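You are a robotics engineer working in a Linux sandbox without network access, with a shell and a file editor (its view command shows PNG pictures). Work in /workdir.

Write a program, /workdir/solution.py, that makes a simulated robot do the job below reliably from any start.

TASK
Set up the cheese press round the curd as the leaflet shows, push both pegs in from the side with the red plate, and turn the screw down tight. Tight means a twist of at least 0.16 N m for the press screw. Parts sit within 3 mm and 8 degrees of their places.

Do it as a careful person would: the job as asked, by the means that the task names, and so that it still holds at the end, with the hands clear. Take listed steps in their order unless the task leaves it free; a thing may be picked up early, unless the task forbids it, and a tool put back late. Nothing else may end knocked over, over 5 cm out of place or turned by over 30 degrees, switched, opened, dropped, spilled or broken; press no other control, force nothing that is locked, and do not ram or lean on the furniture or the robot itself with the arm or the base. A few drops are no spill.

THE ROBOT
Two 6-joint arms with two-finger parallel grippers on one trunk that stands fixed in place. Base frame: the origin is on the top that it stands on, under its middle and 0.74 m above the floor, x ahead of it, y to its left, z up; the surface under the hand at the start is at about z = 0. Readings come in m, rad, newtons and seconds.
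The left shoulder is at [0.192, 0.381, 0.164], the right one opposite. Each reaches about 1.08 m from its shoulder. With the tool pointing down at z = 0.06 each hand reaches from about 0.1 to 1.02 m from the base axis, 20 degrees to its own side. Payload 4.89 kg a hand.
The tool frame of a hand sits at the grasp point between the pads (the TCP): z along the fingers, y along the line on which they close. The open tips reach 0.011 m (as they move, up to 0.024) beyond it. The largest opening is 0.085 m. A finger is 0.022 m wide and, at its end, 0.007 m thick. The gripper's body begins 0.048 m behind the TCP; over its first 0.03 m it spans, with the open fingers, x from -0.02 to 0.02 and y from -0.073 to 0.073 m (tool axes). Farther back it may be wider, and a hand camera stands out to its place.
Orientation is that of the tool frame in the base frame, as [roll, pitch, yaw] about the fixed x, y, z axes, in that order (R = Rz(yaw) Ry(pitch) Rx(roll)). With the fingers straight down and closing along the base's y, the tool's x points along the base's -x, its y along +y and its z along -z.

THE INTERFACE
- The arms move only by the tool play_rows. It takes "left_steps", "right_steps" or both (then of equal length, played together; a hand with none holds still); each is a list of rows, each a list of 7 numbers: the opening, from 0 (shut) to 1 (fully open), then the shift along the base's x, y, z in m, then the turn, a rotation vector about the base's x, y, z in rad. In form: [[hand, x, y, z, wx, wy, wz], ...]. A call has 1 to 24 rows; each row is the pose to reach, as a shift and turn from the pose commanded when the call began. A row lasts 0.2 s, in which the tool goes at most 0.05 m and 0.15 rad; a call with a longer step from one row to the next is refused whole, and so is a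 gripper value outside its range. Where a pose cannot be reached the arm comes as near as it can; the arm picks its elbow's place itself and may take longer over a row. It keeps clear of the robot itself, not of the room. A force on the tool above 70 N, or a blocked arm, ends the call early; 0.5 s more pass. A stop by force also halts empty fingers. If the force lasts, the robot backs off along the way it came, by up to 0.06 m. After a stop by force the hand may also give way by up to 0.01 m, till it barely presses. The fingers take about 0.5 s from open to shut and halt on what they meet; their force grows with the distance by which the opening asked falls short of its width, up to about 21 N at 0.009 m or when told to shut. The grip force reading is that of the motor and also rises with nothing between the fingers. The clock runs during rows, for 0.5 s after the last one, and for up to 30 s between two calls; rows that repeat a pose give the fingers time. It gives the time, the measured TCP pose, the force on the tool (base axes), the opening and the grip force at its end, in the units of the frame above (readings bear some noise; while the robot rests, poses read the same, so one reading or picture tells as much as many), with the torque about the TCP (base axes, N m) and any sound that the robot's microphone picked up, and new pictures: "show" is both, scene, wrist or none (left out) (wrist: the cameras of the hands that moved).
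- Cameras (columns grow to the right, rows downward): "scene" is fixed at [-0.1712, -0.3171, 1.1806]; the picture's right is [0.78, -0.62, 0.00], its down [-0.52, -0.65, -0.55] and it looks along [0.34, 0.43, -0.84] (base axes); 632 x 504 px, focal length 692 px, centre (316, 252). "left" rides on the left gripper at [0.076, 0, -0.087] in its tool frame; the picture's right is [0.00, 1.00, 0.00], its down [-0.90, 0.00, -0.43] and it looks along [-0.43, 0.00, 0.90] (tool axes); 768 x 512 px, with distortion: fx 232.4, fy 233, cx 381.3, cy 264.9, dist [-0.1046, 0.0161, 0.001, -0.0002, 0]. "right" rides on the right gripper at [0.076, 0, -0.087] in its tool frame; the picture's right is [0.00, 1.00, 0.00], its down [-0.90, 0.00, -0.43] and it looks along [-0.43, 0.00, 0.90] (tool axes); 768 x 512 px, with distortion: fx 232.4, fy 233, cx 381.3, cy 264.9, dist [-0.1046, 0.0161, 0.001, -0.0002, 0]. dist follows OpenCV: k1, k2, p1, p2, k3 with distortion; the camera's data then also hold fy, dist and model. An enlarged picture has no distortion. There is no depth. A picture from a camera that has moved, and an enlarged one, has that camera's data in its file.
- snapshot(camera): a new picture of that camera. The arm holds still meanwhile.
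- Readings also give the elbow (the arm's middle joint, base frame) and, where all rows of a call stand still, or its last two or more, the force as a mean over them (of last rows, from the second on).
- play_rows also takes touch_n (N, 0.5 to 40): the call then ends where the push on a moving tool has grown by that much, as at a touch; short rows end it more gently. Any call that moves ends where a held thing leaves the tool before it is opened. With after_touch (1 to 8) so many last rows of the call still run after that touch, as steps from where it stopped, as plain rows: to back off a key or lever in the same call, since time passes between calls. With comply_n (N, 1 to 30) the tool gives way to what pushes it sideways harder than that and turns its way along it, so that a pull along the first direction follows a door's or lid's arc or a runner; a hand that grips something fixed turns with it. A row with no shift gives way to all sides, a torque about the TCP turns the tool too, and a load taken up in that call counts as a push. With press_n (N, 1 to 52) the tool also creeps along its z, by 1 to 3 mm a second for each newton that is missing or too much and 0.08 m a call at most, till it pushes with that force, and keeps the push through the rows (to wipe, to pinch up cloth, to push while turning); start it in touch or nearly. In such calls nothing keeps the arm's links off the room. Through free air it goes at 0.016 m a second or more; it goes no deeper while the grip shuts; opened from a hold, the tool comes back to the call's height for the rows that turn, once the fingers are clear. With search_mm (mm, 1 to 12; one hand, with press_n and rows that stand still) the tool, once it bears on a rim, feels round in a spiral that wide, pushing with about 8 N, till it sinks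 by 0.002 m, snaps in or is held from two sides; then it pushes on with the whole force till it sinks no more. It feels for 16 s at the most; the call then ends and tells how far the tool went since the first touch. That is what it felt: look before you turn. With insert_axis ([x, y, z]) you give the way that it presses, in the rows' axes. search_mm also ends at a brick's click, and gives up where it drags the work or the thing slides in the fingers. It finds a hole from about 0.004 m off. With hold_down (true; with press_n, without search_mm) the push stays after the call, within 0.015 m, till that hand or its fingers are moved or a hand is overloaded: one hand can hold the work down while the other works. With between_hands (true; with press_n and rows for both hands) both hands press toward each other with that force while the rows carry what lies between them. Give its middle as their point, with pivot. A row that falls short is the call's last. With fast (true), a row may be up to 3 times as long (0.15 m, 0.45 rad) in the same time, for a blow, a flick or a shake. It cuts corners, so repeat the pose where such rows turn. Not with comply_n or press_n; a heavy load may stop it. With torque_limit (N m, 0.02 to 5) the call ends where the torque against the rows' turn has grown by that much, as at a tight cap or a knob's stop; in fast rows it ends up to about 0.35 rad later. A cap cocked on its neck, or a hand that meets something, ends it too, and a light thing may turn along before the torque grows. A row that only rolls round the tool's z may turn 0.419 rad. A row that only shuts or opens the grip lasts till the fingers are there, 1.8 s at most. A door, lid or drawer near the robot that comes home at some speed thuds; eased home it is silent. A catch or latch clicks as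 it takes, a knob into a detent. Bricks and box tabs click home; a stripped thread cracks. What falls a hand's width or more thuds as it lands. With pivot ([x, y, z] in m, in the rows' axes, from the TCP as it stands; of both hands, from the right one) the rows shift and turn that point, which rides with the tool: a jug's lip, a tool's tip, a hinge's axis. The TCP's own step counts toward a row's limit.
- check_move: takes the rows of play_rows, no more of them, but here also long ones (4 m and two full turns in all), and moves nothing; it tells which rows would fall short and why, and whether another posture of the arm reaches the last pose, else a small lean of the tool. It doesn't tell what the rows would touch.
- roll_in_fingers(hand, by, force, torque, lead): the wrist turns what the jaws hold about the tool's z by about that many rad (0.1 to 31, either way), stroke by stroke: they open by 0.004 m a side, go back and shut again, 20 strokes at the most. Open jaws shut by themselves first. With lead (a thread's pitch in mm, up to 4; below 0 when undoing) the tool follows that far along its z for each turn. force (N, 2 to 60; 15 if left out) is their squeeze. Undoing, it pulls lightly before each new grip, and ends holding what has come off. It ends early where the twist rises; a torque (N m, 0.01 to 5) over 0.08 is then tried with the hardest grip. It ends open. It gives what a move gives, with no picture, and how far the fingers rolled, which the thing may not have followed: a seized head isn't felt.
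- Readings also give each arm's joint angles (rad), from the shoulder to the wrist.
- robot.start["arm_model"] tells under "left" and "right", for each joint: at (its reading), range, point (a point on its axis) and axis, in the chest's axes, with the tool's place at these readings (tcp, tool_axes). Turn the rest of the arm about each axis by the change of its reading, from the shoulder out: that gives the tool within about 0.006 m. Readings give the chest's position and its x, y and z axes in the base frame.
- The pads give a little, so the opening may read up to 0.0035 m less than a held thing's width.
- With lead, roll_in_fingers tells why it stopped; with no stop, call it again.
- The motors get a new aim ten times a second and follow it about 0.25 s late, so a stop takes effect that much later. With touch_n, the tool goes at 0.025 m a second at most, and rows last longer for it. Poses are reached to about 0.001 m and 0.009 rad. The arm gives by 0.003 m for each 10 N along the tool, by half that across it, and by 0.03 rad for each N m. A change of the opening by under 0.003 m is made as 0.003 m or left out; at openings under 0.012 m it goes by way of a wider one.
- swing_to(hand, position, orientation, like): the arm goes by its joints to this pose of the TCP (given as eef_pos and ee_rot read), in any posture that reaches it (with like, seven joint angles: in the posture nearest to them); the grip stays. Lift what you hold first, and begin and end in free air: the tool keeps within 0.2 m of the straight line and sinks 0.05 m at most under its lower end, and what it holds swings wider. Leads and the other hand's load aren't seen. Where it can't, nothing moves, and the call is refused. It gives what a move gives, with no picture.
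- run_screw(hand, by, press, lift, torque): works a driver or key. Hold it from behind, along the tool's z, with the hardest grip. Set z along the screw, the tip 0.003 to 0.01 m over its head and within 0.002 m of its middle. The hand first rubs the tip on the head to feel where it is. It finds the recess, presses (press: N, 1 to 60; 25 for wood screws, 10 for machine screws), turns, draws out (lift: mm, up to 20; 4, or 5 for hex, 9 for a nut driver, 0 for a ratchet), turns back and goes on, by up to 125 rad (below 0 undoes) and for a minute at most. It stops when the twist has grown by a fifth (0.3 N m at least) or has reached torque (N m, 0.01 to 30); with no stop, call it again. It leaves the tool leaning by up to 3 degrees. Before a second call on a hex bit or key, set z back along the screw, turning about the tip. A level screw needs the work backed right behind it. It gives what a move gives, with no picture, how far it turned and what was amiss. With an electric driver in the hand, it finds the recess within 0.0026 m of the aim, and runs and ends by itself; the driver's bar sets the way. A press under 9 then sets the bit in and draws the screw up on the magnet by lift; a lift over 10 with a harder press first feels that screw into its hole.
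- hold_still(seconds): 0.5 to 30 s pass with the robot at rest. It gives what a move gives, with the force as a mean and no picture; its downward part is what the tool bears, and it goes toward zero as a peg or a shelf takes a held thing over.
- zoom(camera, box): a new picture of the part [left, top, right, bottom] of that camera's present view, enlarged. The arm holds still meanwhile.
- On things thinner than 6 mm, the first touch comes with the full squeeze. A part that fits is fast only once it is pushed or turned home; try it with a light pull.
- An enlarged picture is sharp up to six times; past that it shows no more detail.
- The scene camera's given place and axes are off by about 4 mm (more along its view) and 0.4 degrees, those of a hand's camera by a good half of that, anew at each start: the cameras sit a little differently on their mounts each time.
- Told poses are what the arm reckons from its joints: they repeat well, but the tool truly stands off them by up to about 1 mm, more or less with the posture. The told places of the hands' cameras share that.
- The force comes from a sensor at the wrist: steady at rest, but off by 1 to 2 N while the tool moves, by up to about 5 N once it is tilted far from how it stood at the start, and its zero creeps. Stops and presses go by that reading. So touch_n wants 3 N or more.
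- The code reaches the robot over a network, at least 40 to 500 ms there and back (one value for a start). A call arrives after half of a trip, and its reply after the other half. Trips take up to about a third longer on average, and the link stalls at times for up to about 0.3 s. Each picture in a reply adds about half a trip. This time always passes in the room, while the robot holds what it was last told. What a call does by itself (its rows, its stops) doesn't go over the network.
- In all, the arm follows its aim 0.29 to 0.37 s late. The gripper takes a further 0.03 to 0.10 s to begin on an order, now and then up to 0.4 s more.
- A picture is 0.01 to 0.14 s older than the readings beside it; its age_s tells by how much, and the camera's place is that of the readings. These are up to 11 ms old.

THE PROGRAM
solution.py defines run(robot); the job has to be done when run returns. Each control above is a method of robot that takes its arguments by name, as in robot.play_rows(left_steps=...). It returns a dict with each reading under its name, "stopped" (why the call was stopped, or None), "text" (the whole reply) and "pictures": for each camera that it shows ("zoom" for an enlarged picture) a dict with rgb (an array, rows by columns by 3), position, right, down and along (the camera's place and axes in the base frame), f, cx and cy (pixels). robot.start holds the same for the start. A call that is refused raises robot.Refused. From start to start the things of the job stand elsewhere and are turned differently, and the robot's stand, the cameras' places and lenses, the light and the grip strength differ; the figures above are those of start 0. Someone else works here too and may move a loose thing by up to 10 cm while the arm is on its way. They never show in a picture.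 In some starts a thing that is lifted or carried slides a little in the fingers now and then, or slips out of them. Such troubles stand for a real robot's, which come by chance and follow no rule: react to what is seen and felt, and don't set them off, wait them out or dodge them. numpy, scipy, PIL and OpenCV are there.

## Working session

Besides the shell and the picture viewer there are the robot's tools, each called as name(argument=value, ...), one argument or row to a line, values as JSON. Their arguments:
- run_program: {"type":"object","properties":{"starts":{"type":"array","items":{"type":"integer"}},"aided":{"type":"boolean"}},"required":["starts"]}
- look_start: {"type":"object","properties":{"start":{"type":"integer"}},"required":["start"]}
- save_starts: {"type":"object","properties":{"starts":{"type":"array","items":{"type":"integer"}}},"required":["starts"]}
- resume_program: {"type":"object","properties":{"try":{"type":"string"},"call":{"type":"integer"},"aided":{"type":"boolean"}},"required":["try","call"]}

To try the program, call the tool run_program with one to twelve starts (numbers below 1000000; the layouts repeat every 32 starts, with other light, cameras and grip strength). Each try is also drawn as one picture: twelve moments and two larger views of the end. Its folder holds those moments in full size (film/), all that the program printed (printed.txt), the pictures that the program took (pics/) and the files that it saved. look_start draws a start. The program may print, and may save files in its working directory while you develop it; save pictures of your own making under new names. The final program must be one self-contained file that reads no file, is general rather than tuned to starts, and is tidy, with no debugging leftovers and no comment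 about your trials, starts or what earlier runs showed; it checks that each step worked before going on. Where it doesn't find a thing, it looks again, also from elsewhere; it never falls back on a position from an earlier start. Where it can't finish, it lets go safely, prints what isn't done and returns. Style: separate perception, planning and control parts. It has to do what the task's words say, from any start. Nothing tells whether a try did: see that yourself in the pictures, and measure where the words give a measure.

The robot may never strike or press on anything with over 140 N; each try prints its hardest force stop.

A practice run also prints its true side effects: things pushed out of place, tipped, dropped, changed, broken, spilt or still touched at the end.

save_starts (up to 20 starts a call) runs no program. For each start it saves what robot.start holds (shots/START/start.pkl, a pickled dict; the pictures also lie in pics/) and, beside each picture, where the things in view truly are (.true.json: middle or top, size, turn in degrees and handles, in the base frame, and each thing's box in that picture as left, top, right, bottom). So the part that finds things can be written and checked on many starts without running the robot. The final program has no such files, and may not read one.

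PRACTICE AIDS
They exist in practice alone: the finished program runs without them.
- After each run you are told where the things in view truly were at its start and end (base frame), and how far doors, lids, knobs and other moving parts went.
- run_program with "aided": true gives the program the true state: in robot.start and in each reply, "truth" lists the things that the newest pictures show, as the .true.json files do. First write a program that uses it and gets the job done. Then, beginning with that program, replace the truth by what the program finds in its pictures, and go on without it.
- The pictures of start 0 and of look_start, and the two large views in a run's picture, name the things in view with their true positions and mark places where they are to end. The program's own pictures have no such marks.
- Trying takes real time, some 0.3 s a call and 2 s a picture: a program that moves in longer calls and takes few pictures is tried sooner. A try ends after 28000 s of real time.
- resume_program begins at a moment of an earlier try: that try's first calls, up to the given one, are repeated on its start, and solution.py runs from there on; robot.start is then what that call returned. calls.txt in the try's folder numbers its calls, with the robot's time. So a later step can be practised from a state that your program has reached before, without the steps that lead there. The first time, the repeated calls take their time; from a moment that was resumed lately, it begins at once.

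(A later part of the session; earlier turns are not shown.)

```bash
cd /workdir && cat src/00_head.py src/10_geometry.py src/20_solids.py src/22_robot_shapes.py src/24_parts.py
```

```text
"""Assemble the cheese press round the curd, peg the beam and turn the screw down tight."""

import itertools
from collections import Counter, namedtuple
from contextlib import contextmanager, suppress
from functools import cached_property, lru_cache

import cv2
import numpy as np
from scipy import ndimage
from scipy.spatial import cKDTree
from scipy.spatial.transform import Rotation
# ======================================================================================
# Geometry: poses are 4 x 4 matrices, lengths are metres
# ======================================================================================

MM = 0.001
X, Y, Z = np.eye(3)


def unit(v):
    v = np.asarray(v, float)
    return v / np.maximum(np.linalg.norm(v, axis=-1, keepdims=True), 1e-12)


def pose(rotation=None, position=(0.0, 0.0, 0.0)):
    T = np.eye(4)
    if rotation is not None:
        T[:3, :3] = rotation
    T[:3, 3] = position
    return T


def shift(*v):
    return pose(position=v[0] if len(v) == 1 else v)


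def turn(axis, angle=1.0):
    return pose(cv2.Rodrigues(np.asarray(axis, float) * angle)[0])


def turn_about(point, rotvec):
    return shift(point) @ turn(rotvec) @ shift(-np.asarray(point))


def frame(origin, z, x):
    """The pose with this origin and z axis whose x axis lies as near to x as it can."""
    z = unit(z)
    y = np.cross(z, x)
    y = unit(y if np.linalg.norm(y) > 1e-6 else np.cross(z, np.roll(z, 1) + 0.1 * X))
    return pose(np.column_stack([np.cross(y, z), y, z]), origin)


def inverse(T):
    return pose(T[:3, :3].T, -T[:3, :3].T @ T[:3, 3])


def apply(T, points):
    return np.asarray(points) @ T[:3, :3].T + T[:3, 3]


def rotvec_between(A, B):
    """The turn, in base axes, that takes the orientation of A to that of B."""
    return Rotation.from_matrix(B[:3, :3] @ A[:3, :3].T).as_rotvec()


def angle_between(a, b):
    return float(np.arctan2(np.linalg.norm(np.cross(a, b)), np.dot(a, b)))


def swing(a, b):
    """The shortest turn that takes direction a to direction b, as a rotation vector."""
    return unit(np.cross(a, b)) * angle_between(a, b)


def distance(A, B):
    return float(np.linalg.norm(A[:3, 3] - B[:3, 3]))


def blend(A, B, t):
    T = turn(rotvec_between(A, B), t) @ A
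    T[:3, 3] = A[:3, 3] + t * (B[:3, 3] - A[:3, 3])
    return T


def line(A, B, step=0.01, angle_step=0.05):
    """Poses along the straight way from A (left out) to B."""
    n = max(1, int(np.ceil(max(distance(A, B) / step, np.linalg.norm(rotvec_between(A, B)) / angle_step))))
    return [blend(A, B, k / n) for k in range(1, n + 1)]


def wrap(angle):
    return (angle + np.pi) % (2 * np.pi) - np.pi
# ======================================================================================
# Solids: the shapes that parts and grippers are modelled from
# ======================================================================================

Ridges = namedtuple("Ridges", "point tangent normal1 normal2 radius")
Outline = namedtuple("Outline", "point tangent normal weight")


def join(items):
    return type(items[0])(*[np.concatenate(field) for field in zip(*items)])


def spread(length, spacing, least=2):
    """Fractions spread evenly over a length."""
    n = max(least, int(round(length / spacing)))
    return (np.arange(n) + 0.5) / n


def straight_ridge(a, b, normal1, normal2, radius, spacing):
    a, b = np.asarray(a, float), np.asarray(b, float)
    t = 0.06 + 0.88 * spread(np.linalg.norm(b - a), spacing, 4)[:, None]
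    same = np.ones_like(t)
    return Ridges(a + t * (b - a), same * unit(b - a), same * normal1, same * normal2, same[:, 0] * radius)


class Solid:
    """A shape in its own frame, which stands at `place` in the frame of its body."""

    def __init__(self, colour, place, low, high):
        self.colour = colour
        self.place = np.eye(4) if place is None else place
        self.unplace = inverse(self.place)
        self.low, self.high = np.asarray(low, float), np.asarray(high, float)

    def depth(self, points):
        """Signed distance from the surface, negative inside."""
        return self.local_depth(apply(self.unplace, points))

    def placed(self, ridges):
        R = self.place[:3, :3].T
        return Ridges(apply(self.place, ridges.point), ridges.tangent @ R, ridges.normal1 @ R,
                      ridges.normal2 @ R, ridges.radius)

    def corners(self):
        return apply(self.place, list(itertools.product(*zip(self.low, self.high))))

    @cached_property
    def hull(self):
        """Points whose convex hull is about that of the solid."""
        return np.vstack([self.ridges(0.008).point, self.corners() if isinstance(self, Block) else np.zeros((0, 3))])

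    def limbs(self, eye, spacing):
        """Where a curved surface turns away from the eye."""
        return []


class Block(Solid):
    """A box with rounded edges, or with a bevel (inset, height) round its top."""

    def __init__(self, low, high, colour="black", radius=0.0, bevel=None, place=None):
        super().__init__(colour, place, low, high)
        self.middle, self.half = (self.low + self.high) / 2, (self.high - self.low) / 2
        self.radius, self.bevel = radius, bevel

    def local_depth(self, points):
        q = np.abs(points - self.middle) - self.half + self.radius
        outside = np.maximum(q, 0)
        d = (np.sqrt(np.einsum("...i,...i", outside, outside)) - self.radius
             + np.minimum(np.maximum(np.maximum(q[..., 0], q[..., 1]), q[..., 2]), 0))
        if self.bevel:
            nz, nr = unit(self.bevel)
            side = np.maximum(q[..., 0], q[..., 1]) - self.radius
            d = np.maximum(d, nr * side + nz * (points[..., 2] - self.high[2] + self.bevel[1]))
        return d

    def ridges(self, spacing):
        found = []
        axes = np.eye(3)
        for i, s, t in itertools.product(range(3), (-1, 1), (-1, 1)):
            j, k = (i + 1) % 3, (i + 2) % 3
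            n1, n2 = s * axes[j], t * axes[k]
            centre = self.middle + (n1 + n2) * (self.half - self.radius)
            reach = axes[i] * (self.half - self.radius)
            if self.bevel and (n1 + n2)[2] > 0:
                side = n1 + n2 - Z
                slope = unit(side * self.bevel[1] + Z * self.bevel[0])
                foot, brim = centre - Z * self.bevel[1], centre - side * self.bevel[0]
                short = reach - axes[i] * self.bevel[0]
                found += [straight_ridge(foot - reach, foot + reach, side, slope, 0, spacing),
                          straight_ridge(brim - short, brim + short, slope, Z, 0, spacing)]
            else:
                found.append(straight_ridge(centre - reach, centre + reach, n1, n2, self.radius, spacing))
        return self.placed(join(found))

    def skin(self, spacing):
        points, normals = [], []
        for i, s in itertools.product(range(3), (-1, 1)):
            ticks = [self.low[a] + 2 * self.half[a] * spread(2 * self.half[a], spacing) for a in range(3)]
            ticks[i] = [self.middle[i] + s * self.half[i]]
            points.append(np.array(list(itertools.product(*ticks))))
            normals.append(np.tile(s * np.eye(3)[i], (len(points[-1]), 1)))
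        return apply(self.place, np.vstack(points)), np.vstack(normals) @ self.place[:3, :3].T


class Lathe(Solid):
    """A solid of revolution about z. Its profile is a counter-clockwise loop of (r, z[, rounding])."""

    def __init__(self, profile, colour=None, place=None):
        self.start = np.array([v[:2] for v in profile], float)
        self.rounding = np.array([v[2] if len(v) > 2 else 0.0 for v in profile])
        self.step = np.roll(self.start, -1, 0) - self.start
        self.normal = unit(self.step[:, ::-1] * [1, -1])
        self.faces = np.flatnonzero(2 * self.start[:, 0] + self.step[:, 0] > 0)
        r = self.start[:, 0].max()
        super().__init__(colour, place, (-r, -r, self.start[:, 1].min()), (r, r, self.start[:, 1].max()))

    def rounded(self, i):
        """The centre of the rounding at a vertex, and the normals of the faces that meet there."""
        n1, n2 = self.normal[i - 1], self.normal[i]
        return self.start[i] - self.rounding[i] * (n1 + n2) / (1 + n1 @ n2), n1, n2

    @cached_property
    def section(self):
        """The profile with its roundings cut off, as rows of (r, z, step in r, step in z)."""
        points = []
        for i, radius in enumerate(self.rounding):
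            centre, n1, n2 = self.rounded(i)
            points += [centre + radius * unit(n) for n in (n1, n1 + n2, n2)] if radius else [centre]
        rows = np.hstack([points, np.roll(points, -1, 0) - points])
        return rows[2 * rows[:, 0] + rows[:, 2] > 0]

    def local_depth(self, points):
        r, z = np.hypot(points[..., 0], points[..., 1]), points[..., 2]
        nearest = np.full(r.shape, np.inf)
        inside = np.zeros(r.shape, bool)
        for r0, z0, dr, dz in self.section:
            pr, pz = r - r0, z - z0
            t = np.clip((pr * dr + pz * dz) / (dr * dr + dz * dz), 0, 1)
            nearest = np.minimum(nearest, (pr - t * dr) ** 2 + (pz - t * dz) ** 2)
            if dz:
                inside ^= ((pz < 0) != (pz < dz)) & (pr < pz * dr / dz)
        return np.where(inside, -1, 1) * np.sqrt(nearest)

    @staticmethod
    def revolve(rz, angles):
        rz = np.broadcast_to(rz, (len(angles), 2))
        return np.column_stack([rz[:, 0] * np.cos(angles), rz[:, 0] * np.sin(angles), rz[:, 1]])

    def ridges(self, spacing):
        found = []
        for i in np.flatnonzero(self.start[:, 0] > 0):
            centre, n1, n2 = self.rounded(i)
            a = 2 * np.pi * spread(2 * np.pi * self.start[i, 0], spacing, 16)
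            found.append(Ridges(self.revolve(centre, a), self.revolve((1, 0), a + np.pi / 2), self.revolve(n1, a),
                                self.revolve(n2, a), np.full(len(a), self.rounding[i])))
        return self.placed(join(found))

    def limbs(self, eye, spacing):
        eye = apply(self.unplace, eye)
        R = self.place[:3, :3].T
        found = []
        for i in self.faces:
            (r, z), (nr, nz), length = self.start[i], self.normal[i], np.linalg.norm(self.step[i])
            cosine = (nr * r - nz * (eye[2] - z)) / (nr * np.hypot(eye[0], eye[1]) + 1e-12)
            if nr > 0.3 and abs(cosine) < 0.95 and length > 3 * MM:
                rz = self.start[i] + (0.1 + 0.8 * spread(length, spacing / 2)[:, None]) * self.step[i]
                for sign in (-1, 1):
                    a = np.full(len(rz), np.arctan2(eye[1], eye[0]) + sign * np.arccos(cosine))
                    found.append(Outline(apply(self.place, self.revolve(rz, a)),
                                         self.revolve(unit(self.step[i]), a) @ R,
                                         self.revolve(self.normal[i], a) @ R, np.ones(len(a))))
        return found

    def skin(self, spacing):
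        points, normals = [], []
        for i in self.faces:
            for k, t in enumerate(spread(np.linalg.norm(self.step[i]), spacing, 1)):
                rz = self.start[i] + t * self.step[i]
                a = 2 * np.pi * spread(2 * np.pi * rz[0], spacing, 6) + k + i
                points.append(self.revolve(rz, a))
                normals.append(self.revolve(self.normal[i], a))
        return apply(self.place, np.vstack(points)), np.vstack(normals) @ self.place[:3, :3].T


class Star(Lathe):
    """A disc with rounded edges whose rim waves in and out by `wave`; it is solid out to the lobes' tips."""

    def __init__(self, radius, low, high, rounding, lobes, wave, colour):
        super().__init__([(0, low), (radius, low, rounding), (radius, high, rounding), (0, high)], colour)
        self.lobes, self.wave = lobes, wave

    def inset(self, points):
        """How far the rim lies inside the circle of the tips, in the direction of points."""
        return self.wave * (1 - np.cos(self.lobes * np.arctan2(points[..., 1], points[..., 0])))

    def local_depth(self, points):
        return super().local_depth(points + self.inset(points)[..., None] * unit(points * [1, 1, 0]))

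    def ridges(self, spacing):
        r = super().ridges(spacing)
        out = unit(r.point * [1, 1, 0])
        rim = r.point + (r.radius - self.inset(r.point))[:, None] * out
        slope = -self.wave * self.lobes * np.sin(self.lobes * np.arctan2(out[:, 1], out[:, 0]))
        tangent = unit(r.tangent * np.hypot(rim[:, :1], rim[:, 1:2]) + slope[:, None] * out)
        side = np.cross(tangent, Z)
        normals = [np.where(np.abs(n[:, 2:]) > 0.5, n, side) for n in (r.normal1, r.normal2)]
        return Ridges(rim - r.radius[:, None] * side, tangent, *normals, r.radius)

    def limbs(self, eye, spacing):
        return []


class Body:
    """Solids joined together, less the holes cut from them; solids without a colour are not looked for."""

    def __init__(self, solids, holes=(), spacing=3 * MM):
        self.solids, self.holes, self.spacing = list(solids), list(holes), spacing
        corners = np.vstack([s.corners() for s in self.solids])
        self.low, self.high = corners.min(0), corners.max(0)
        self.middle = (self.low + self.high) / 2
        self.radius = np.linalg.norm(self.high - self.middle)

    def depth(self, points, within=np.inf):
        """Signed distance of points; beyond `within` it is only a lower bound."""
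        points = np.asarray(points)
        gap = np.maximum(np.abs(points - self.middle) - (self.high - self.middle), 0)
        d = np.sqrt(np.einsum("...i,...i", gap, gap))
        near = d <= within
        if near.any():
            p = points[near]
            exact = np.min([s.depth(p) for s in self.solids], axis=0)
            for hole in self.holes:
                exact = np.maximum(exact, -hole.depth(p))
            d[near] = exact
        return d

    @cached_property
    def ridges(self):
        found = [s.ridges(self.spacing) for s in self.solids if s.colour]
        for hole in self.holes:
            rim = hole.ridges(self.spacing / 2)
            mouth = np.abs(np.min([s.depth(rim.point) for s in self.solids], axis=0)) < 0.2 * MM
            rim = Ridges(*[field[mouth] for field in rim])
            opens1 = (np.min([s.depth(rim.point + MM * rim.normal1) for s in self.solids], axis=0) > 0.5 * MM)[:, None]
            found.append(rim._replace(normal1=np.where(opens1, rim.normal1, -rim.normal1),
                                      normal2=np.where(opens1, -rim.normal2, rim.normal2)))
        return join(found)

    def outline(self, eye):
        """The edges that may show to an eye at this place, hidden or not."""
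        r = self.ridges
        sight = unit(eye - r.point)
        facing1, facing2 = np.sum(r.normal1 * sight, 1) > 0, np.sum(r.normal2 * sight, 1) > 0
        crest = unit(r.normal1 + r.normal2)
        across = unit(np.cross(r.tangent, sight))
        across *= np.sign(np.sum(across * crest, 1))[:, None]
        contour = facing1 != facing2
        normal = np.where(contour[:, None], across, crest)
        weight = np.where(contour, 1.0, np.where(r.radius > 0, 0.05, 0.6))
        keep = facing1 | facing2
        found = Outline((r.point + r.radius[:, None] * normal)[keep], r.tangent[keep], normal[keep], weight[keep])
        return join([found] + [limb for s in self.solids for limb in s.limbs(eye, self.spacing)])

    def skin(self, spacing):
        """Points on the outside, with their normals and colours."""
        points, normals, colours = [], [], []
        for s in self.solids:
            p, n = s.skin(spacing)
            outside = (self.depth(p + 0.6 * MM * n) > 0.3 * MM) & (self.depth(p) < 1.2 * MM)
            points.append(p[outside])
            normals.append(n[outside])
            colours += [s.colour] * int(outside.sum())
        return np.vstack(points), np.vstack(normals), np.array(colours, object)


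def hidden(points, eye, things):
    """Which points are screened from the eye by one of the (body, pose) things."""
    reach = np.linalg.norm(eye - points, axis=1)
    sight = (eye - points) / reach[:, None]
    steps = np.concatenate([0.5 * MM * 1.15 ** np.arange(28), np.arange(0.025, 0.2, 0.004), np.arange(0.2, 0.7, 0.012)])
    slack = np.minimum(0.015 * steps, MM) - 0.1 * MM
    screened = np.zeros(len(points), bool)
    for body, T in things:
        to_middle = apply(T, body.middle) - points
        along = np.clip(np.sum(to_middle * sight, 1), 0, reach)
        rays = np.flatnonzero(~screened & (np.linalg.norm(to_middle - along[:, None] * sight, axis=1) < body.radius))
        ray, step = np.nonzero((np.abs(steps - along[rays, None]) < body.radius) & (steps < reach[rays, None] - 0.015))
        ray = rays[ray]
        samples = apply(inverse(T), points[ray] + steps[step, None] * sight[ray])
        screened[ray[body.depth(samples, MM) < slack[step]]] = True
    return screened
# ======================================================================================
# The robot's own shape
# ======================================================================================

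FULL_GAP = 0.0853
CAMERA_MOUNT = frame((0.0756, 0, -0.087), (-0.4307, 0, 0.9025), Y)
TOOL_DOWN = frame((0, 0, 0), -Z, -X)


def finger_reach(gap):
    """How far the finger tips stand beyond the tool's origin at an opening."""
    return 0.011 - 0.044 + np.sqrt(0.0575 ** 2 - (0.037 - (FULL_GAP - gap) / 2) ** 2)


def bar(a, b, width, thickness):
    """A link of the gripper, between two points (y, z) of the tool frame."""
    a, b = np.array([0, *a]), np.array([0, *b])
    half = np.array([width, thickness, thickness]) / 2
    return Block(-half, half + np.linalg.norm(b - a) * Z, radius=0.45 * thickness, place=frame(a, b - a, X))


def finger_pads(gap):
    y, tip = gap / 2, finger_reach(gap)
    return [Block((-0.011, y, tip - 0.038), (0.011, y + 0.0073, tip), place=turn(Z, a)) for a in (0, np.pi)]


@lru_cache(None)
def gripper_body(gap_mm):
    """The gripper in the tool frame, for an opening in whole millimetres."""
    gap = gap_mm * MM
    y, tip, shut = gap / 2, finger_reach(gap), 1 - gap / FULL_GAP
    solids = finger_pads(gap)
    elbow = (0.063 - 0.012 * shut ** 1.5, -0.088 + 0.024 * shut)
    for a in (0, np.pi):
        solids.append(Block((-0.008, y + 0.007, tip - 0.045), (0.008, y + 0.0138, tip - 0.0065), place=turn(Z, a)))
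    for s in (-1, 1):
        inner, outer = (s * (y + 0.0075), tip - 0.043), (s * (y + 0.026), tip - 0.051)
        solids += [bar(inner, (s * 0.013, -0.078), 0.036, 0.012), bar(inner, outer, 0.026, 0.012),
                   bar(outer, (s * elbow[0], elbow[1]), 0.027, 0.013)]
    solids += [Block((-0.017, -0.022, -0.075), (0.017, 0.022, -0.049)),
               Block((-0.02, -0.05, -0.095), (0.02, 0.05, -0.066), radius=0.012)]
    return Body(solids)


def spheres_in(block):
    """Spheres (x, y, z, radius) that fill a block."""
    radius = block.half.min()
    ticks = [np.linspace(lo + radius, hi - radius, int(np.ceil((hi - lo - 2 * radius) / (1.9 * radius) - 0.01)) + 1)
             for lo, hi in zip(block.low, block.high)]
    centres = apply(block.place, list(itertools.product(*ticks)))
    return np.column_stack([centres, np.full(len(centres), radius)])


@lru_cache(None)
def hand_spheres(gap_mm):
    """Rows of (x, y, z, radius, margin) that stand for the gripper and its camera."""
    solids = gripper_body(gap_mm).solids
    corners = np.vstack([pad.corners() for pad in solids[:2]])
    groups = [(np.column_stack([corners, np.zeros(len(corners))]), MM),
              (np.vstack([spheres_in(s) for s in solids[:4]]), 1.2 * MM),
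              (np.vstack([spheres_in(s) for s in solids[4:]]), 3 * MM),
              (np.array([[0, 0, -0.105, 0.04], [0, 0, -0.135, 0.043], [-0.042, 0, -0.105, 0.022],
                         [0.05, 0, -0.11, 0.02], [0.082, -0.01, -0.099, 0.024], [0.082, 0.01, -0.099, 0.024]]), 8 * MM)]
    return np.vstack([np.column_stack([rows, np.full(len(rows), margin)]) for rows, margin in groups])


def arm_capsules(kinematics, q):
    """The arm's links as (start, end, radius), from the shoulder to the wrist, for rows of joint angles."""
    c = kinematics.chain(q)
    side, link, elbow, wrist, knuckle = (c[k] for k in ("side", "link", "elbow", "wrist", "knuckle"))
    base, tool_z = kinematics.base + 0 * side, c["tool"][:, :3, 2]
    offset = kinematics.shoulder_offset * side
    return [(base + 0.05 * side, base + 0.158 * side, 0.062), (base + offset, elbow + offset, 0.052),
            (elbow + 0.02 * side, elbow + 0.155 * side, 0.06), (elbow, wrist, 0.042),
            (wrist - 0.015 * side, wrist + 0.11 * side, 0.042), (knuckle - 0.11 * link, knuckle, 0.042),
            (knuckle - 0.02 * tool_z, knuckle + 0.085 * tool_z, 0.042)]


def stand_capsules(bases):
    """What of the robot never moves: the arms' columns and the camera pole between them."""
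    found = [((0, 0, 0), (0, 0, 0.03), 0.05), ((-0.08, 0, 0.075), (0.025, 0, 0.075), 0.035),
             ((-0.01, 0, 0.08), (-0.2, 0, 0.9), 0.025)]
    for base in bases:
        found += [(base * [1, 1, 0], base * [1, 1, 0.1], 0.078), (base * [1, 1, 0.3], base + 0.012 * Z, 0.062)]
    return [Capsule(*c) for c in found]


class Capsule:
    """A round-ended rod in the base frame; it screens and collides like a body."""

    def __init__(self, start, end, thickness):
        self.start, self.span = np.ravel(start).astype(float), np.ravel(end) - np.ravel(start)
        self.thickness = thickness
        self.middle = self.start + self.span / 2
        self.radius = np.linalg.norm(self.span) / 2 + thickness

    def depth(self, points, within=None):
        p = points - self.start
        p = p - np.clip(p @ self.span / (self.span @ self.span), 0, 1)[..., None] * self.span
        return np.sqrt(np.einsum("...i,...i", p, p)) - self.thickness
# ======================================================================================
# The kit: each part's shape in millimetres, with z up as it stands in the finished press
# ======================================================================================


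def profile(colour, *vertices, place=None):
    return Lathe([tuple(MM * v for v in vertex) for vertex in vertices], colour, place)


def plank(half_x, half_y, low, high, colour="wood", x=0.0, y=0.0, radius=0.0, bevel=None, place=None):
    return Block(MM * np.array([x - half_x, y - half_y, low]), MM * np.array([x + half_x, y + half_y, high]),
                 colour, MM * radius, bevel and tuple(MM * v for v in bevel), place)


def tipped(degrees, axis=X):
    return turn(axis, np.radians(degrees))


BASE_TOP, POST_SPAN = 0.036, 0.088
POST_FOOT, POST_SHOULDER, POST_HOLE = 0.024, 0.143, 0.171
BEAM_SIDE, PEG_SHAFT, PEG_LENGTH = 0.018, 0.045, 0.061
SCREW_KNOB, SCREW_PITCH = 0.08, 1.75 * MM

BODIES = {
    "base": Body([plank(118, 68, 0, 36, radius=3), plank(40, 0.4, 6, 30, "red", y=-68),
                  profile("wood", (52, 36), (56.8, 36), (56, 40.8), (53.4, 40.8), (52, 38))],
                 [plank(9, 10.1, 11, 36, x=x) for x in (-88, 88)]),
    "dish": Body([profile("steel", (0, 0), (50, 0), (58, 24), (55.8, 24), (48.6, 3.8), (42, 3.8), (41.2, 7.9),
                          (39.8, 7.9), (38.8, 3.8), (0, 3.8))]),
    "drainer": Body([profile("blue", (0, 0), (38, 0), (38, 18), (35.3, 18), (34.1, 16), (34.1, 5), (0, 5))]),
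    "curd": Body([profile("cream", (0, 0), (28, 0, 3.9), (28, 36, 3.9), (0, 36))]),
    "hoop": Body([profile("white", (29.8, 0), (33.4, 0), (33.4, 51.8, 0.8), (29.8, 51.8))]),
    "follower": Body([profile("blue", (0, 0), (29.4, 0), (29.4, 10), (11, 10), (11, 30.5), (9.6, 33), (0, 33))]),
    "block": Body([profile("brown", (0, 11.7), (11.5, 11.7), (12, 0), (20, 0), (19.7, 24, 2.5), (0, 24)),
                   profile("brass", (0, 24), (11, 24), (11, 25.6), (0, 25.6))]),
    "post": Body([plank(14, 15, 24, 143, radius=2), plank(8.7, 9.8, 0, 24), plank(9, 10, 143, 191, bevel=(1.9, 2.4))],
                 [profile(None, (0, -10), (4.1, -10), (4.1, 10), (0, 10), place=shift(POST_HOLE * Z) @ tipped(90))]),
    "beam": Body([plank(112, 18, 0, 23.5, radius=2),
                  profile("brass", (6.4, 23.5), (14, 23.5), (14, 28.2), (7.8, 28.2), (6.4, 26.2))],
                 [plank(9.3, 10.3, 0, 23.5, x=x) for x in (-88, 88)]
                 + [profile(None, (0, -1), (6.3, -1), (6.3, 30), (0, 30))]),
    "peg": Body([profile("red", (0, 0), (2.1, 0), (3.8, 4.8), (3.8, 45), (7.8, 45), (7.8, 60.8, 1.2), (0, 60.8))],
                spacing=1.5 * MM),
    "screw": Body([profile("steel", (0, 0), (5, 0), (5, 3), (5.9, 4), (5.9, 62), (0, 62)),
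                   profile("black", (0, 62), (9.8, 62), (9.8, 72.5), (0, 72.5)),
                   Star(25.9 * MM, 72.5 * MM, 87.5 * MM, 2 * MM, 6, 2.4 * MM, "black")], spacing=2 * MM),
    "leaflet": Body([plank(210, 152, -1, 0, "paper", y=152, place=shift(-0.0965 * Y) @ tipped(60.6)),
                     plank(210, 73, 0, 80, None, y=23), plank(210, 42, 80, 160, None, y=38),
                     plank(210, 12, 160, 230, None, y=47)], spacing=10 * MM),
    "holder": Body([plank(88, 32, 0, 34, "brown", radius=2)], spacing=5 * MM),
    "rest": Body([plank(34, 30, 0, 5, "brown"), plank(34, 14, 5, 14, "brown", y=10)]),
    "saucer": Body([profile("green", (0, 0), (44, 0), (45.5, 8), (0, 8))]),
}

KIT = ("base", "dish", "drainer", "curd", "hoop", "follower", "block", "post", "post", "beam", "peg", "peg", "screw")
BYSTANDERS = ("leaflet", "leaflet", "holder", "rest", "saucer")

# How many equal turns about z leave a thing the same; the others are round.
FOLDS = {"base": 1, "post": 2, "beam": 2, "leaflet": 1, "holder": 2, "rest": 1}

# The ways in which a thing can rest besides upright.
TOPPLED = {"drainer": [tipped(180)], "curd": [tipped(90)], "hoop": [tipped(90)], "block": [tipped(90), tipped(180)],
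           "follower": [tipped(132), tipped(180)], "post": [tipped(90), tipped(90, Y)],
           "peg": [tipped(83.5), tipped(180)], "screw": [tipped(74.5), tipped(180)]}


@lru_cache(None)
def skin_of(kind):
    """Points on a thing's outside, with their normals and colours."""
    body = BODIES[kind]
    return body.skin(np.clip(body.radius / 14, 2 * MM, 20 * MM))


def lowest_point(kind, T):
    body = BODIES[kind]
    ridges = body.ridges
    return (apply(T, ridges.point)[:, 2] - ridges.radius).min()


def set_down(kind, R, floor=0.0):
    """The pose of a thing so turned, with its middle over the origin and its lowest point on a floor."""
    T = R @ shift(-BODIES[kind].middle)
    return shift((floor - lowest_point(kind, T)) * Z) @ T


@lru_cache(None)
def rests_of(kind):
    """The poses in which a thing rests on the bare table."""
    return [set_down(kind, R) for R in [np.eye(4)] + TOPPLED.get(kind, [])]


@lru_cache(None)
def perches_of(kind):
    """Poses, roughly, in which a thing that has fallen may lie on other things or lean against them."""
    if kind not in KIT[1:]:
        return []
    turns = [np.eye(4)] + TOPPLED.get(kind, [])
    slopes = [tipped(slope, Y if kind == "beam" else X) @ R for slope in (-50, -32, -15, 15, 32, 50) for R in turns[:3]]
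    return ([set_down(kind, R, floor) for floor in (0.018, 0.038, 0.06, 0.085) for R in turns]
            + [set_down(kind, R, floor) for floor in (0.0, 0.036) for R in slopes])


def leans(kind, T):
    """Whether a thing stands otherwise than it would on a level surface."""
    def slant(P):
        return np.abs(P[2, :3]) if kind in FOLDS else np.array([np.hypot(P[2, 0], P[2, 1]), P[2, 2], 0])

    return min(angle_between(slant(T), slant(rest)) for rest in rests_of(kind)) > 0.05


def symmetries(kind):
    """The turns that leave a thing the same."""
    count = FOLDS.get(kind, 24)
    turns = [turn(Z, 2 * np.pi * k / count) for k in range(count)]
    if kind in ("curd", "hoop"):
        turns += [T @ turn_about(BODIES[kind].middle, np.pi * X) for T in turns]
    return np.array(turns)


def corners_of(body, T):
    return apply(T, list(itertools.product(*zip(body.low, body.high))))
```

```bash
cd /workdir && cat src/30_camera.py src/34_finder.py
```

```text
# ======================================================================================
# Perception: pictures, and fitting the models' edges to them
# ======================================================================================


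# Ranges of warmth, greenness and brightness, as logarithms relative to the table's colour.
COLOURS = {"table": ((-0.14, 0.17), (-0.05, 0.05), (-1.0, 0.6)), "blue": ((-2, -0.14), (-0.12, 0.06), (-3, 1)),
           "green": ((-2, 0.1), (0.12, 1), (-2, 1)), "red": ((0.3, 3), (-1, -0.13), (-2, 1)),
           "wood": ((0.42, 1.3), (0.005, 0.17), (-1.0, 1)), "brass": ((0.35, 3), (0.0, 0.5), (-1.4, 1)),
           "brown": ((0.48, 1.4), (-0.12, -0.005), (-1.6, 0.1)), "cream": ((0.36, 0.72), (0.0, 0.09), (-0.6, 1)),
           "white": ((0.17, 0.5), (-0.04, 0.03), (-0.9, 1)), "paper": ((0.2, 0.7), (-0.04, 0.07), (-0.3, 1)),
           "steel": ((0.15, 0.62), (-0.045, 0.035), (-2, 1)), "black": ((-0.1, 0.58), (-0.08, 0.05), (-3, -0.55))}
COLOUR_SOFTNESS = (0.1, 0.025, 0.2)


def tints_of(rgb):
    r, g, b = np.moveaxis(np.log(np.asarray(rgb, np.float32) + 10), -1, 0)
    return np.stack([r - b, g - (r + b) / 2, (r + g + b) / 3], -1)


def likeness(tints, colour):
    """How well tints go with a colour, from 0 to 1."""
    (low, high), soft = np.float32(COLOURS[colour]).T, np.float32(COLOUR_SOFTNESS)
    a, b, c = np.moveaxis(np.clip(np.minimum(tints - low, high - tints) / soft + 0.5, 0, 1), -1, 0)
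    return a * b * c


class Camera:
    """How a camera truly sits on its mount, and the tint in which it shows the table."""

    def __init__(self):
        self.correction = np.eye(4)
        self.doubt = np.array([2.5 * MM] * 3 + [0.004] * 3)
        self.samples = []

    def learn_table(self, rgb):
        tints = tints_of(rgb[::6, ::6]).reshape(-1, 3)
        self.samples.append(tints[(tints[:, 0] < -0.1) & (tints[:, 2] > 4.2)])

    def table_tint(self, tints):
        """The table's tint in one picture, whose exposure is its own."""
        table = np.median(np.vstack(self.samples), 0)
        tints = tints[::4, ::4].reshape(-1, 3)
        alike = (np.abs(tints - table) < (0.08, 0.03, 0.8)).all(1)
        return np.float32([*table[:2], np.percentile(tints[alike, 2], 60) if alike.mean() > 0.03 else table[2]])


class View:
    """One undistorted picture with its camera, the tools' poses and the robot's shapes at that moment."""

    def __init__(self, picture, camera, told, tools, screens):
        self.rgb = np.ascontiguousarray(picture["rgb"], np.uint8)
        self.camera, self.told, self.tools, self.screens = camera, told, tools, screens
        self.lens = np.array([[picture["f"], 0, picture["cx"] - 0.5], [0, picture["f"], picture["cy"] - 0.5], [0, 0, 1]])
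        self.size = np.array(self.rgb.shape[1::-1])
        self.levels = {}

    @property
    def pose(self):
        return self.told @ self.camera.correction

    @property
    def eye(self):
        return self.pose[:3, 3]

    @cached_property
    def tints(self):
        tints = tints_of(cv2.GaussianBlur(self.rgb, (0, 0), 0.8))
        return tints - self.camera.table_tint(tints)

    @cached_property
    def unscreened(self):
        """A mask of the pixels that show no part of the robot."""
        columns, rows = np.meshgrid(*[np.arange(3.5, n, 8) for n in self.size])
        rays = unit(np.stack([columns, rows, 1 + 0 * rows], -1).reshape(-1, 3) @ (self.pose[:3, :3] @ np.linalg.inv(self.lens)).T)
        far = np.minimum(self.eye[2] / np.maximum(-rays[:, 2], 1e-3), 0.85)[:, None]
        robot = hidden(self.eye + far * rays, self.eye, self.screens) | hidden(self.eye + 0.16 * rays, self.eye, self.screens)
        robot = cv2.dilate(robot.reshape(rows.shape).astype(np.float32), np.ones((3, 3)))
        return 1 - cv2.resize(robot, tuple(self.size), interpolation=cv2.INTER_LINEAR).round()

    def project(self, points):
        """Pixel positions of points; far outside the picture for those behind the camera."""
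        p = apply(inverse(self.pose), points) @ self.lens.T
        return np.where(p[..., 2:] > 0.01, p[..., :2] / np.maximum(p[..., 2:], 0.01), -1e4)

    def shows(self, pixels, border=2):
        return np.all((pixels >= border) & (pixels <= self.size - 1 - border), -1)

    def colours_at(self, pixels, blur):
        """Colours at an array of pixel positions, in the picture smoothed by about `blur` pixels."""
        level = max(0, int(round(2 * np.log2(max(blur, 0.7) / 0.7))))
        if level not in self.levels:
            self.levels[level] = cv2.GaussianBlur(self.rgb.astype(np.float32), (0, 0), 0.7 * 2 ** (level / 2))
        return cv2.remap(self.levels[level], pixels.astype(np.float32), None, cv2.INTER_LINEAR,
                         borderMode=cv2.BORDER_REPLICATE)


class Guess:
    """A body's pose, in the base frame or in the frame of the tool that carries it.

    `doubt` holds the spreads of its shift and turn along the axes of `pivot`."""

    def __init__(self, body, T, doubt, pivot=None, carrier=None):
        self.body, self.T, self.carrier = body, T, carrier
        self.doubt = np.asarray(doubt, float)
        self.pivot = shift(apply(T, body.middle)) if pivot is None else pivot
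        self.moved = np.zeros(6)
        self.support, self.seen = 0.0, 0.0

    def carried(self, view, T):
        return view.tools[self.carrier] @ T if self.carrier else T

    def move(self, step):
        self.T = self.pivot @ shift(step[:3]) @ turn(step[3:]) @ inverse(self.pivot) @ self.T
        self.pivot = self.pivot @ shift(step[:3])
        self.moved += step


Probes = namedtuple("Probes", "point slope weight scale offsets strength")


def probe_edges(view, body, T, screens, span):
    """Look for edges in the picture, up to `span` to each side of the body's visible outline."""
    outline = body.outline(apply(inverse(T), view.eye))
    point, tangent, normal = apply(T, outline.point), outline.tangent @ T[:3, :3].T, outline.normal @ T[:3, :3].T
    keep = view.shows(view.project(point), 4)
    keep[keep] = ~hidden(point[keep] + 0.3 * MM * normal[keep], view.eye, [(body, T)] + screens)
    if keep.sum() < 4:
        return None
    point, tangent, weight = point[keep], tangent[keep], outline.weight[keep]
    pixel = view.project(point)
    motion = np.stack([(view.project(point + 1e-5 * axis) - pixel) / 1e-5 for axis in np.eye(3)], -1)
    along = np.einsum("nij,nj->ni", motion, tangent)
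    across = unit(along)[:, ::-1] * [1, -1]
    slope = np.einsum("ni,nij->nj", across, motion)
    scale = np.linalg.norm(slope, axis=1)
    weight = weight * np.clip(np.linalg.norm(along, axis=1) / scale, 0, 1)

    reach = max(span * np.median(scale), 4.0)
    stride = max(reach / 24, 0.5)
    ticks = np.arange(-int(reach / stride) - 2, int(reach / stride) + 3) * stride
    rung = unit(along) * max(stride, min(0.4 * MM * np.median(scale), 2.5))
    profile = sum(view.colours_at((pixel + k * rung)[:, None] + ticks[:, None] * across[:, None], stride)
                  for k in (-1, 0, 1)) / 3
    profile = np.log(profile + 25)
    change = (profile[:, 2:] - profile[:, :-2]) / (2 * stride) * max(stride, 1.0)
    bright = change.mean(-1)
    contrast = np.sqrt(bright ** 2 + 3 * np.sum((change - bright[..., None]) ** 2, -1))
    before, here, after = contrast[:, :-2], contrast[:, 1:-1], contrast[:, 2:]
    peaks = np.where((here > before) & (here >= after), here, 0)
    best = np.argsort(-peaks, axis=1)[:, :6]
    before, here, after, peaks = (np.take_along_axis(a, best, 1) for a in (before, here, after, peaks))
    offsets = ticks[2:-2][best] + stride * np.clip(0.5 * (after - before) / (2 * here - before - after + 1e-9), -1, 1)
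    strength = peaks ** 2 / (peaks ** 2 + 0.025 ** 2) * np.sqrt(peaks / (peaks.max(1, keepdims=True) + 1e-9))
    return Probes(point, slope, weight, scale, offsets, strength)


def twist_slopes(probes, pivot):
    """How each probe's edge moves in the picture with a shift and turn along the pivot's axes."""
    lever = np.cross(probes.point - pivot[:3, 3], probes.slope)
    return np.hstack([probes.slope @ pivot[:3, :3], lever @ pivot[:3, :3]])


def fit_edges(guesses, views, scenery=(), spans=(6 * MM, 2.5 * MM, MM), cameras=()):
    """Move the guesses (and correct the given cameras) till their edges meet those in the views.

    Each guess is left with `support`, the share of its outline that was found."""
    doubt = np.concatenate([g.doubt for g in guesses] + [c.doubt for c in cameras])
    corrected = np.zeros(6 * len(cameras))
    for span in spans:
        found, rows, owner = [], [], []
        for view, (i, guess) in itertools.product(views, enumerate(guesses)):
            screens = [(g.body, g.carried(view, g.T)) for g in guesses if g is not guess] + list(scenery) + view.screens
            probes = probe_edges(view, guess.body, guess.carried(view, guess.T), screens, span)
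            if probes is not None:
                row = np.zeros((len(probes.point), len(doubt)))
                row[:, 6 * i:6 * i + 6] = twist_slopes(probes, guess.carried(view, guess.pivot))
                if view.camera in cameras:
                    column = 6 * (len(guesses) + cameras.index(view.camera))
                    row[:, column:column + 6] = -twist_slopes(probes, view.pose)
                found.append(probes)
                rows.append(row)
                owner += [i] * len(row)
        if not found:
            for guess in guesses:
                guess.support = guess.seen = 0.0
            return guesses
        probes, slopes, owner = join(found), np.vstack(rows), np.array(owner)
        moved = np.concatenate([g.moved for g in guesses] + [corrected])
        noise = np.hypot(0.4 * MM * probes.scale, 1.0)
        step = np.zeros(len(doubt))
        for width in np.geomspace(0.6 * span, 0.15 * span, 14):
            sigma = np.maximum(width * probes.scale, 0.9)
            share = probes.strength * np.exp(-0.5 * ((probes.offsets - (slopes @ step)[:, None]) / sigma[:, None]) ** 2)
            total = share.sum(1)
            target = np.sum(share * probes.offsets, 1) / (total + 1e-12)
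            weight = probes.weight * total / (total + 0.15) / (noise ** 2 + sigma ** 2)
            step = np.linalg.solve((slopes.T * weight) @ slopes + np.diag(doubt ** -2),
                                   slopes.T @ (weight * target) - moved * doubt ** -2)
        miss = np.abs(probes.offsets - (slopes @ step)[:, None]) / np.maximum(0.5 * MM * probes.scale, 1.2)[:, None]
        met = np.max(np.minimum(1.5 * probes.strength, 1) * np.exp(-0.5 * miss ** 4), 1)
        for i, guess in enumerate(guesses):
            guess.move(step[6 * i:6 * i + 6])
            weight = probes.weight[owner == i]
            guess.seen = weight.sum()
            guess.support = float(weight @ met[owner == i] / (guess.seen + 5))
        corrected += step[6 * len(guesses):]
        for camera, change in zip(cameras, step[6 * len(guesses):].reshape(-1, 6)):
            camera.correction = camera.correction @ shift(change[:3]) @ turn(change[3:])
    return guesses


def colour_votes(kind, T, view, scenery):
    """For the points of a thing's surface that a view should show: their colours, and how well the view agrees."""
    points, normals, colours = skin_of(kind)
    points, normals = apply(T, points), normals @ T[:3, :3].T
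    pixels = view.project(points)
    shown = view.shows(pixels) & (np.sum(normals * unit(view.eye - points), 1) > 0.25) & colours.astype(bool)
    shown[shown] = ~hidden(points[shown] + MM * normals[shown], view.eye, [(BODIES[kind], T)] + scenery + view.screens)
    columns, rows = np.round(pixels[shown]).astype(int).T
    tints, colours = view.tints[rows, columns], colours[shown]
    votes = np.zeros(len(colours))
    for colour in set(colours):
        votes[colours == colour] = likeness(tints[colours == colour], colour)
    return colours, votes


def colour_match(kind, T, views, scenery):
    """The share of a thing's surface that has the right colour in the views."""
    votes = np.concatenate([colour_votes(kind, T, view, scenery)[1] for view in views])
    return votes.sum() / (len(votes) + 2)
# ======================================================================================
# Perception: finding things on the table
# ======================================================================================

Sighting = namedtuple("Sighting", "kind T score")

# A sighting with a score over SURE needs no second thought; one under DOUBTFUL is not believed.
SURE, DOUBTFUL = 0.75, 0.5


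def silhouette(view, sighting, grow=2):
    """A mask of the pixels that a thing covers, grown a little."""
    mask = np.zeros(view.size[::-1], np.float32)
    for solid in BODIES[sighting.kind].solids:
        pixels = view.project(apply(sighting.T, solid.hull))
        pixels = np.round(pixels[pixels[:, 0] > -1e4]).astype(np.int32)
        if solid.colour and len(pixels):
            cv2.fillConvexPoly(mask, cv2.convexHull(pixels), 1)
    return cv2.dilate(mask, np.ones((2 * grow + 1, 2 * grow + 1)))


def unexplained(view, known):
    """A mask of the pixels that show neither the robot nor a known thing in its own colours."""
    mask = view.unscreened.copy()
    for sighting in known:
        covered = silhouette(view, sighting) > 0
        colours = {solid.colour for solid in BODIES[sighting.kind].solids if solid.colour}
        mask[covered] *= 0 if "paper" in colours else 1 - np.max([likeness(view.tints[covered], c) for c in colours], 0)
    return mask


class Layers:
    """Level slices of the space over a part of the table, coloured as the unmasked parts of views show them."""

    def __init__(self, views, masks, low, high, cell=3 * MM):
        self.views, self.masks, self.low, self.cell = views, masks, np.asarray(low, float), cell
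        self.shape = tuple(np.round((high - self.low) / cell).astype(int))
        self.pictures, self.sheets = {None: masks}, {}

    def summed(self, pictures, z):
        """One picture for each view, laid on the level z and added up."""
        cells = np.array([[0, self.cell, self.low[0]], [self.cell, 0, self.low[1]], [0, 0, z], [0, 0, 1]])
        return sum(cv2.warpPerspective(picture, view.lens @ inverse(view.pose)[:3] @ cells, self.shape[::-1],
                                       flags=cv2.INTER_LINEAR | cv2.WARP_INVERSE_MAP)
                   for view, picture in zip(self.views, pictures))

    def sheet(self, colour, level):
        """For each cell of a level: the share of the views that show this colour there (None: their number)."""
        if colour not in self.pictures:
            self.pictures[colour] = [mask * likeness(view.tints, colour) for view, mask in zip(self.views, self.masks)]
        if (colour, level) not in self.sheets:
            total = self.summed(self.pictures[colour], level * self.cell)
            self.sheets[colour, level] = (total / (self.sheet(None, level) + 0.2) if colour else total).astype(np.float16)
        return self.sheets[colour, level]

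    def match(self, template, cells, yaw):
        """How well a template fits with its middle over each of the cells."""
        points, colours, weights = template
        steps = np.round(apply(turn(Z, yaw), points) / self.cell).astype(int)
        score = np.zeros(len(cells[0]), np.float32)
        for (i, j, level), colour, weight in zip(steps, colours, weights):
            flat = (cells[0] + i) * self.shape[1] + cells[1] + j
            score += np.float32(weight) * self.sheet(colour, level).take(flat, mode="clip")
        return score


def template_of(kind, rest):
    """Points that should show the thing's colours (weights over 0) and points beside it that should not."""
    points, normals, colours = (a[skin_of(kind)[2].astype(bool)] for a in skin_of(kind))
    reach = np.clip(BODIES[kind].radius / 8, 6 * MM, 0.02)
    points, normals = apply(rest, points), normals @ rest[:3, :3].T
    inside, beside = points - MM * normals, points + reach * unit(normals * [1, 1, 0])
    clear = cKDTree(points[:, :2]).query(beside[:, :2])[0] > 0.7 * reach
    groups = [(inside, np.flatnonzero(normals[:, 2] > -0.45), 1.0), (beside, np.flatnonzero(clear), -0.7)]
    rng = np.random.default_rng(0)
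    groups = [(p, rng.permutation(chosen)[:60], weight) for p, chosen, weight in groups]
    return (np.vstack([p[chosen] for p, chosen, _ in groups]), np.concatenate([colours[chosen] for _, chosen, _ in groups]),
            np.concatenate([np.full(len(chosen), weight / max(len(chosen), 1)) for _, chosen, weight in groups]))


def candidates(layers, kind, rest, count):
    """Rough sightings: the poses of this way of resting that go best with the colours."""
    body, template = BODIES[kind], template_of(kind, rest)
    points, colours, weights = template
    k = np.argmin(np.hypot(points[:, 0], points[:, 1]) + (weights < 0) + (colours != Counter(colours).most_common(1)[0][0]))
    spread_by = int(np.hypot(*points[k, :2]) / layers.cell) + 1
    likely = ndimage.maximum_filter(layers.sheet(colours[k], round(points[k, 2] / layers.cell)) > 0.4, 2 * spread_by + 3)
    stride = max(1, int(body.radius / 0.06))
    cells = tuple(stride * c for c in np.nonzero(likely[::stride, ::stride]))
    if not len(cells[0]):
        return []
    upright = abs(rest[2, 2]) > 0.99
    span = 2 * np.pi / (FOLDS.get(kind, np.inf) if upright else 1)
    width = np.hypot(points[:, 0], points[:, 1]).max()
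    yaws = np.linspace(0, span, max(1, int(span * width / (2.2 * stride * layers.cell))), endpoint=False)
    scores = np.array([layers.match(template, cells, yaw) for yaw in yaws])
    places = np.column_stack(cells) * layers.cell + layers.low
    found = []
    while len(found) < count and scores.max() > 0.3:
        a, c = np.unravel_index(np.argmax(scores), scores.shape)
        found.append(Sighting(kind, shift(*places[c], 0) @ turn(Z, yaws[a]) @ rest, scores[a, c]))
        alike = np.abs(wrap(yaws - yaws[a])) < (4 if upright and kind != "rest" else 2.2)
        scores[np.ix_(alike, np.linalg.norm(places - places[c], axis=1) < 0.7 * width + 0.01)] = 0
    return found


def resting_guess(kind, T, spread=0.01, give=1.0):
    """A guess that a thing is about here and rests as it does now; `give` loosens its height and lean."""
    body, axis = BODIES[kind], T[:3, 2]
    middle = apply(T, body.middle)
    if abs(axis[2]) > 0.9:
        spin = 1e-4 if kind not in FOLDS and kind != "screw" else 0.2
        lean = 1e-5 if kind == "base" else 0.004 * give
        return Guess(body, T, [spread, spread, 0.7 * MM * give, lean, lean, spin], shift(*middle[:2], lowest_point(kind, T)))
    roll = 0.3 if kind == "screw" else 0.004 * give
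    return Guess(body, T, [0.7 * MM * give, spread, spread, 0.2, 0.008 * give, roll], frame(middle, axis, Z))


def nearest_views(views, kind, T, scenery, count=5):
    """The views that show a thing best."""
    points = apply(T, skin_of(kind)[0][::len(skin_of(kind)[0]) // 12])

    def merit(view):
        pixels = view.project(points)
        shown = view.shows(pixels, 5)
        shown[shown] = view.unscreened[tuple(pixels[shown].astype(int).T[::-1])] > 0
        shown[shown] = ~hidden(points[shown], view.eye, scenery)
        return shown.mean() ** 2 * view.lens[0, 0] / np.linalg.norm(view.eye - points.mean(0)) * (shown.mean() > 0.3)

    merits = np.array([merit(view) for view in views])
    return [views[i] for i in np.argsort(-merits)[:count] if merits[i] > 0]


def judge(kind, guess, views, scenery, spans):
    """Fits a guess to the views; the score tells how well the thing's edges and colours then agree."""
    if not views:
        return Sighting(kind, guess.T, 0.0)
    fit_edges([guess], views, scenery, spans)
    return Sighting(kind, guess.T, guess.support * colour_match(kind, guess.T, views, scenery) ** 0.5)


def settle(kind, T, views, scenery, spread=0.01, give=1.0):
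    """Fits a resting thing to the views, from a pose that is off by about `spread`."""
    spans = (7 * MM, 3 * MM, 1.5 * MM) if spread > 5 * MM else (2 * spread + MM, 2 * MM, MM)
    return judge(kind, resting_guess(kind, T, spread, give), views, scenery, spans)


def best_of(sightings):
    return max(sightings, key=lambda sighting: sighting.score)


def fit_held(kind, T, tool, views, scenery):
    """Fits a part that was held at the pose T; it may since have slid or swung between the fingers."""
    pads = tool @ shift(0, 0, 0.01)
    doubt = np.array([2 * MM, 0.5 * MM, MM, 0.008, 0.04, 0.02])

    def fit(start, loose=1.0, spans=(4 * MM, 2 * MM, MM)):
        return judge(kind, Guess(BODIES[kind], start, loose * doubt, pads), views, scenery, spans)

    best = fit(T)
    if kind == "screw" and best.score < SURE:
        best = best_of([best] + [fit(T @ tipped(degrees, Z)) for degrees in (15, 30, 45)])
    if best.score < SURE:
        slides = [shift(MM * np.array(v)) for v in ((0, 0, 0), (0, 0, 6), (0, 0, 13), (7, 0, 0), (-7, 0, 0))]
        swings = [turn(Y, angle) for angle in (0.07, -0.07, 0.16, -0.16, 0.3, -0.3)]
        other = best_of(fit(pads @ slip @ inverse(pads) @ T, 3.0, (7 * MM, 3 * MM)) for slip in slides + swings)
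        other = fit(other.T)
        best = other if other.score > best.score + 0.05 else best
    return best


def polish(sighting, views, scenery):
    """The best fit among a sighting and the poses that look much like it, propped-up ones included."""
    kind, best = sighting.kind, sighting
    views = nearest_views(views, kind, sighting.T, scenery)
    turns = {"post": (90, 45, 135) if sighting.T[2, 2] > 0.9 else (90,), "screw": (20, 40)}.get(kind, ())
    for degrees in turns:
        T = sighting.T @ tipped(degrees, Z)
        best = best_of([best, settle(kind, T, views, scenery)])
    propped = settle(kind, best.T, views, scenery, give=12)
    if propped.score > best.score + 0.06 and lowest_point(kind, propped.T) > -3 * MM:
        best = propped
    if kind == "base":
        best = max((best._replace(T=best.T @ turn(Z, a)) for a in (0, np.pi)), key=lambda s: red_plate_votes(s.T, views))
    return best


def red_plate_votes(T, views):
    """How much speaks for the base's red plate being where this pose has it."""
    votes = [colour_votes("base", T, view, []) for view in views]
    return sum(np.sum(agreed[colours == "red"] - 0.3) for colours, agreed in votes)


def overlap(a, b):
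    """How much two sighted things would stand in each other, from 0 to 1."""
    def share(p, q):
        points = apply(inverse(q.T) @ p.T, skin_of(p.kind)[0] - MM * skin_of(p.kind)[1])
        return np.mean(BODIES[q.kind].depth(points, MM) < 0)

    return max(share(a, b), share(b, a))


def find_things(views, wanted, known, low, high, least, propped=False):
    """Looks for things of the wanted kinds within a rectangle, flat on the table or else propped up on the known ones."""
    missing, found, fitted = Counter(wanted), [], []
    layers = Layers(views, [unexplained(view, known) for view in views], low, high)
    scenery = [(BODIES[sighting.kind], sighting.T) for sighting in known]
    for kind, count in missing.items():
        rough = [sighting for rest in (perches_of(kind) if propped else rests_of(kind))
                 for sighting in candidates(layers, kind, rest, count + 1)]
        rough = (s for s in sorted(rough, key=lambda s: -s.score) if not any(overlap(s, other) > 0.3 for other in known))
        for _, T, _ in itertools.islice(rough, 16):
            fitted.append(settle(kind, T, nearest_views(views, kind, T, scenery, 4), scenery, give=30 if propped else 1))
    for sighting in sorted(fitted, key=lambda sighting: -sighting.score):
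        if missing[sighting.kind] and sighting.score > least - 0.2 and all(overlap(sighting, o) < 0.1 for o in known + found):
            sighting = polish(sighting, views, scenery + [(BODIES[other.kind], other.T) for other in found])
            if sighting.score > least:
                found.append(sighting)
                missing[sighting.kind] -= 1
    return found


def map_table(views, known, low, high, cell):
    """Where the table ends on the left, and over each cell the height of whatever unknown thing stands there."""
    masks = [view.unscreened * np.maximum(likeness(view.tints, "table"),
                                          1 - np.max([silhouette(view, sighting, 3) for sighting in known], 0)) for view in views]
    layers = Layers(views, masks, low, high, cell)
    seen, bare = layers.sheet(None, 0) > 0.9, layers.sheet("table", 0) > 0.5
    edge = np.flatnonzero(bare.sum(0) > 0.3 * seen.sum(0) + 10).max()
    heights = np.zeros(layers.shape)
    for level in range(1, int(0.28 / cell)):
        count, table = layers.sheet(None, level).astype(float), layers.sheet("table", level)
        filled = table * (count + 0.2) < np.maximum(0.5, 0.12 * count)
        if level == 1:
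            standing = ndimage.binary_opening(filled & (count > 1.5), np.ones((2, 2)))
            standing[:, edge - 2:] = standing[:int((-0.05 - low[0]) / cell)] = False
            near = ndimage.binary_dilation(standing, iterations=2)
        standing &= filled
        heights[standing | (near & filled & (count > 2.5) & (level * cell < 0.09))] = (level + 0.5) * cell
    return low[1] + edge * cell, heights + 0.005 * (heights > 0)
```

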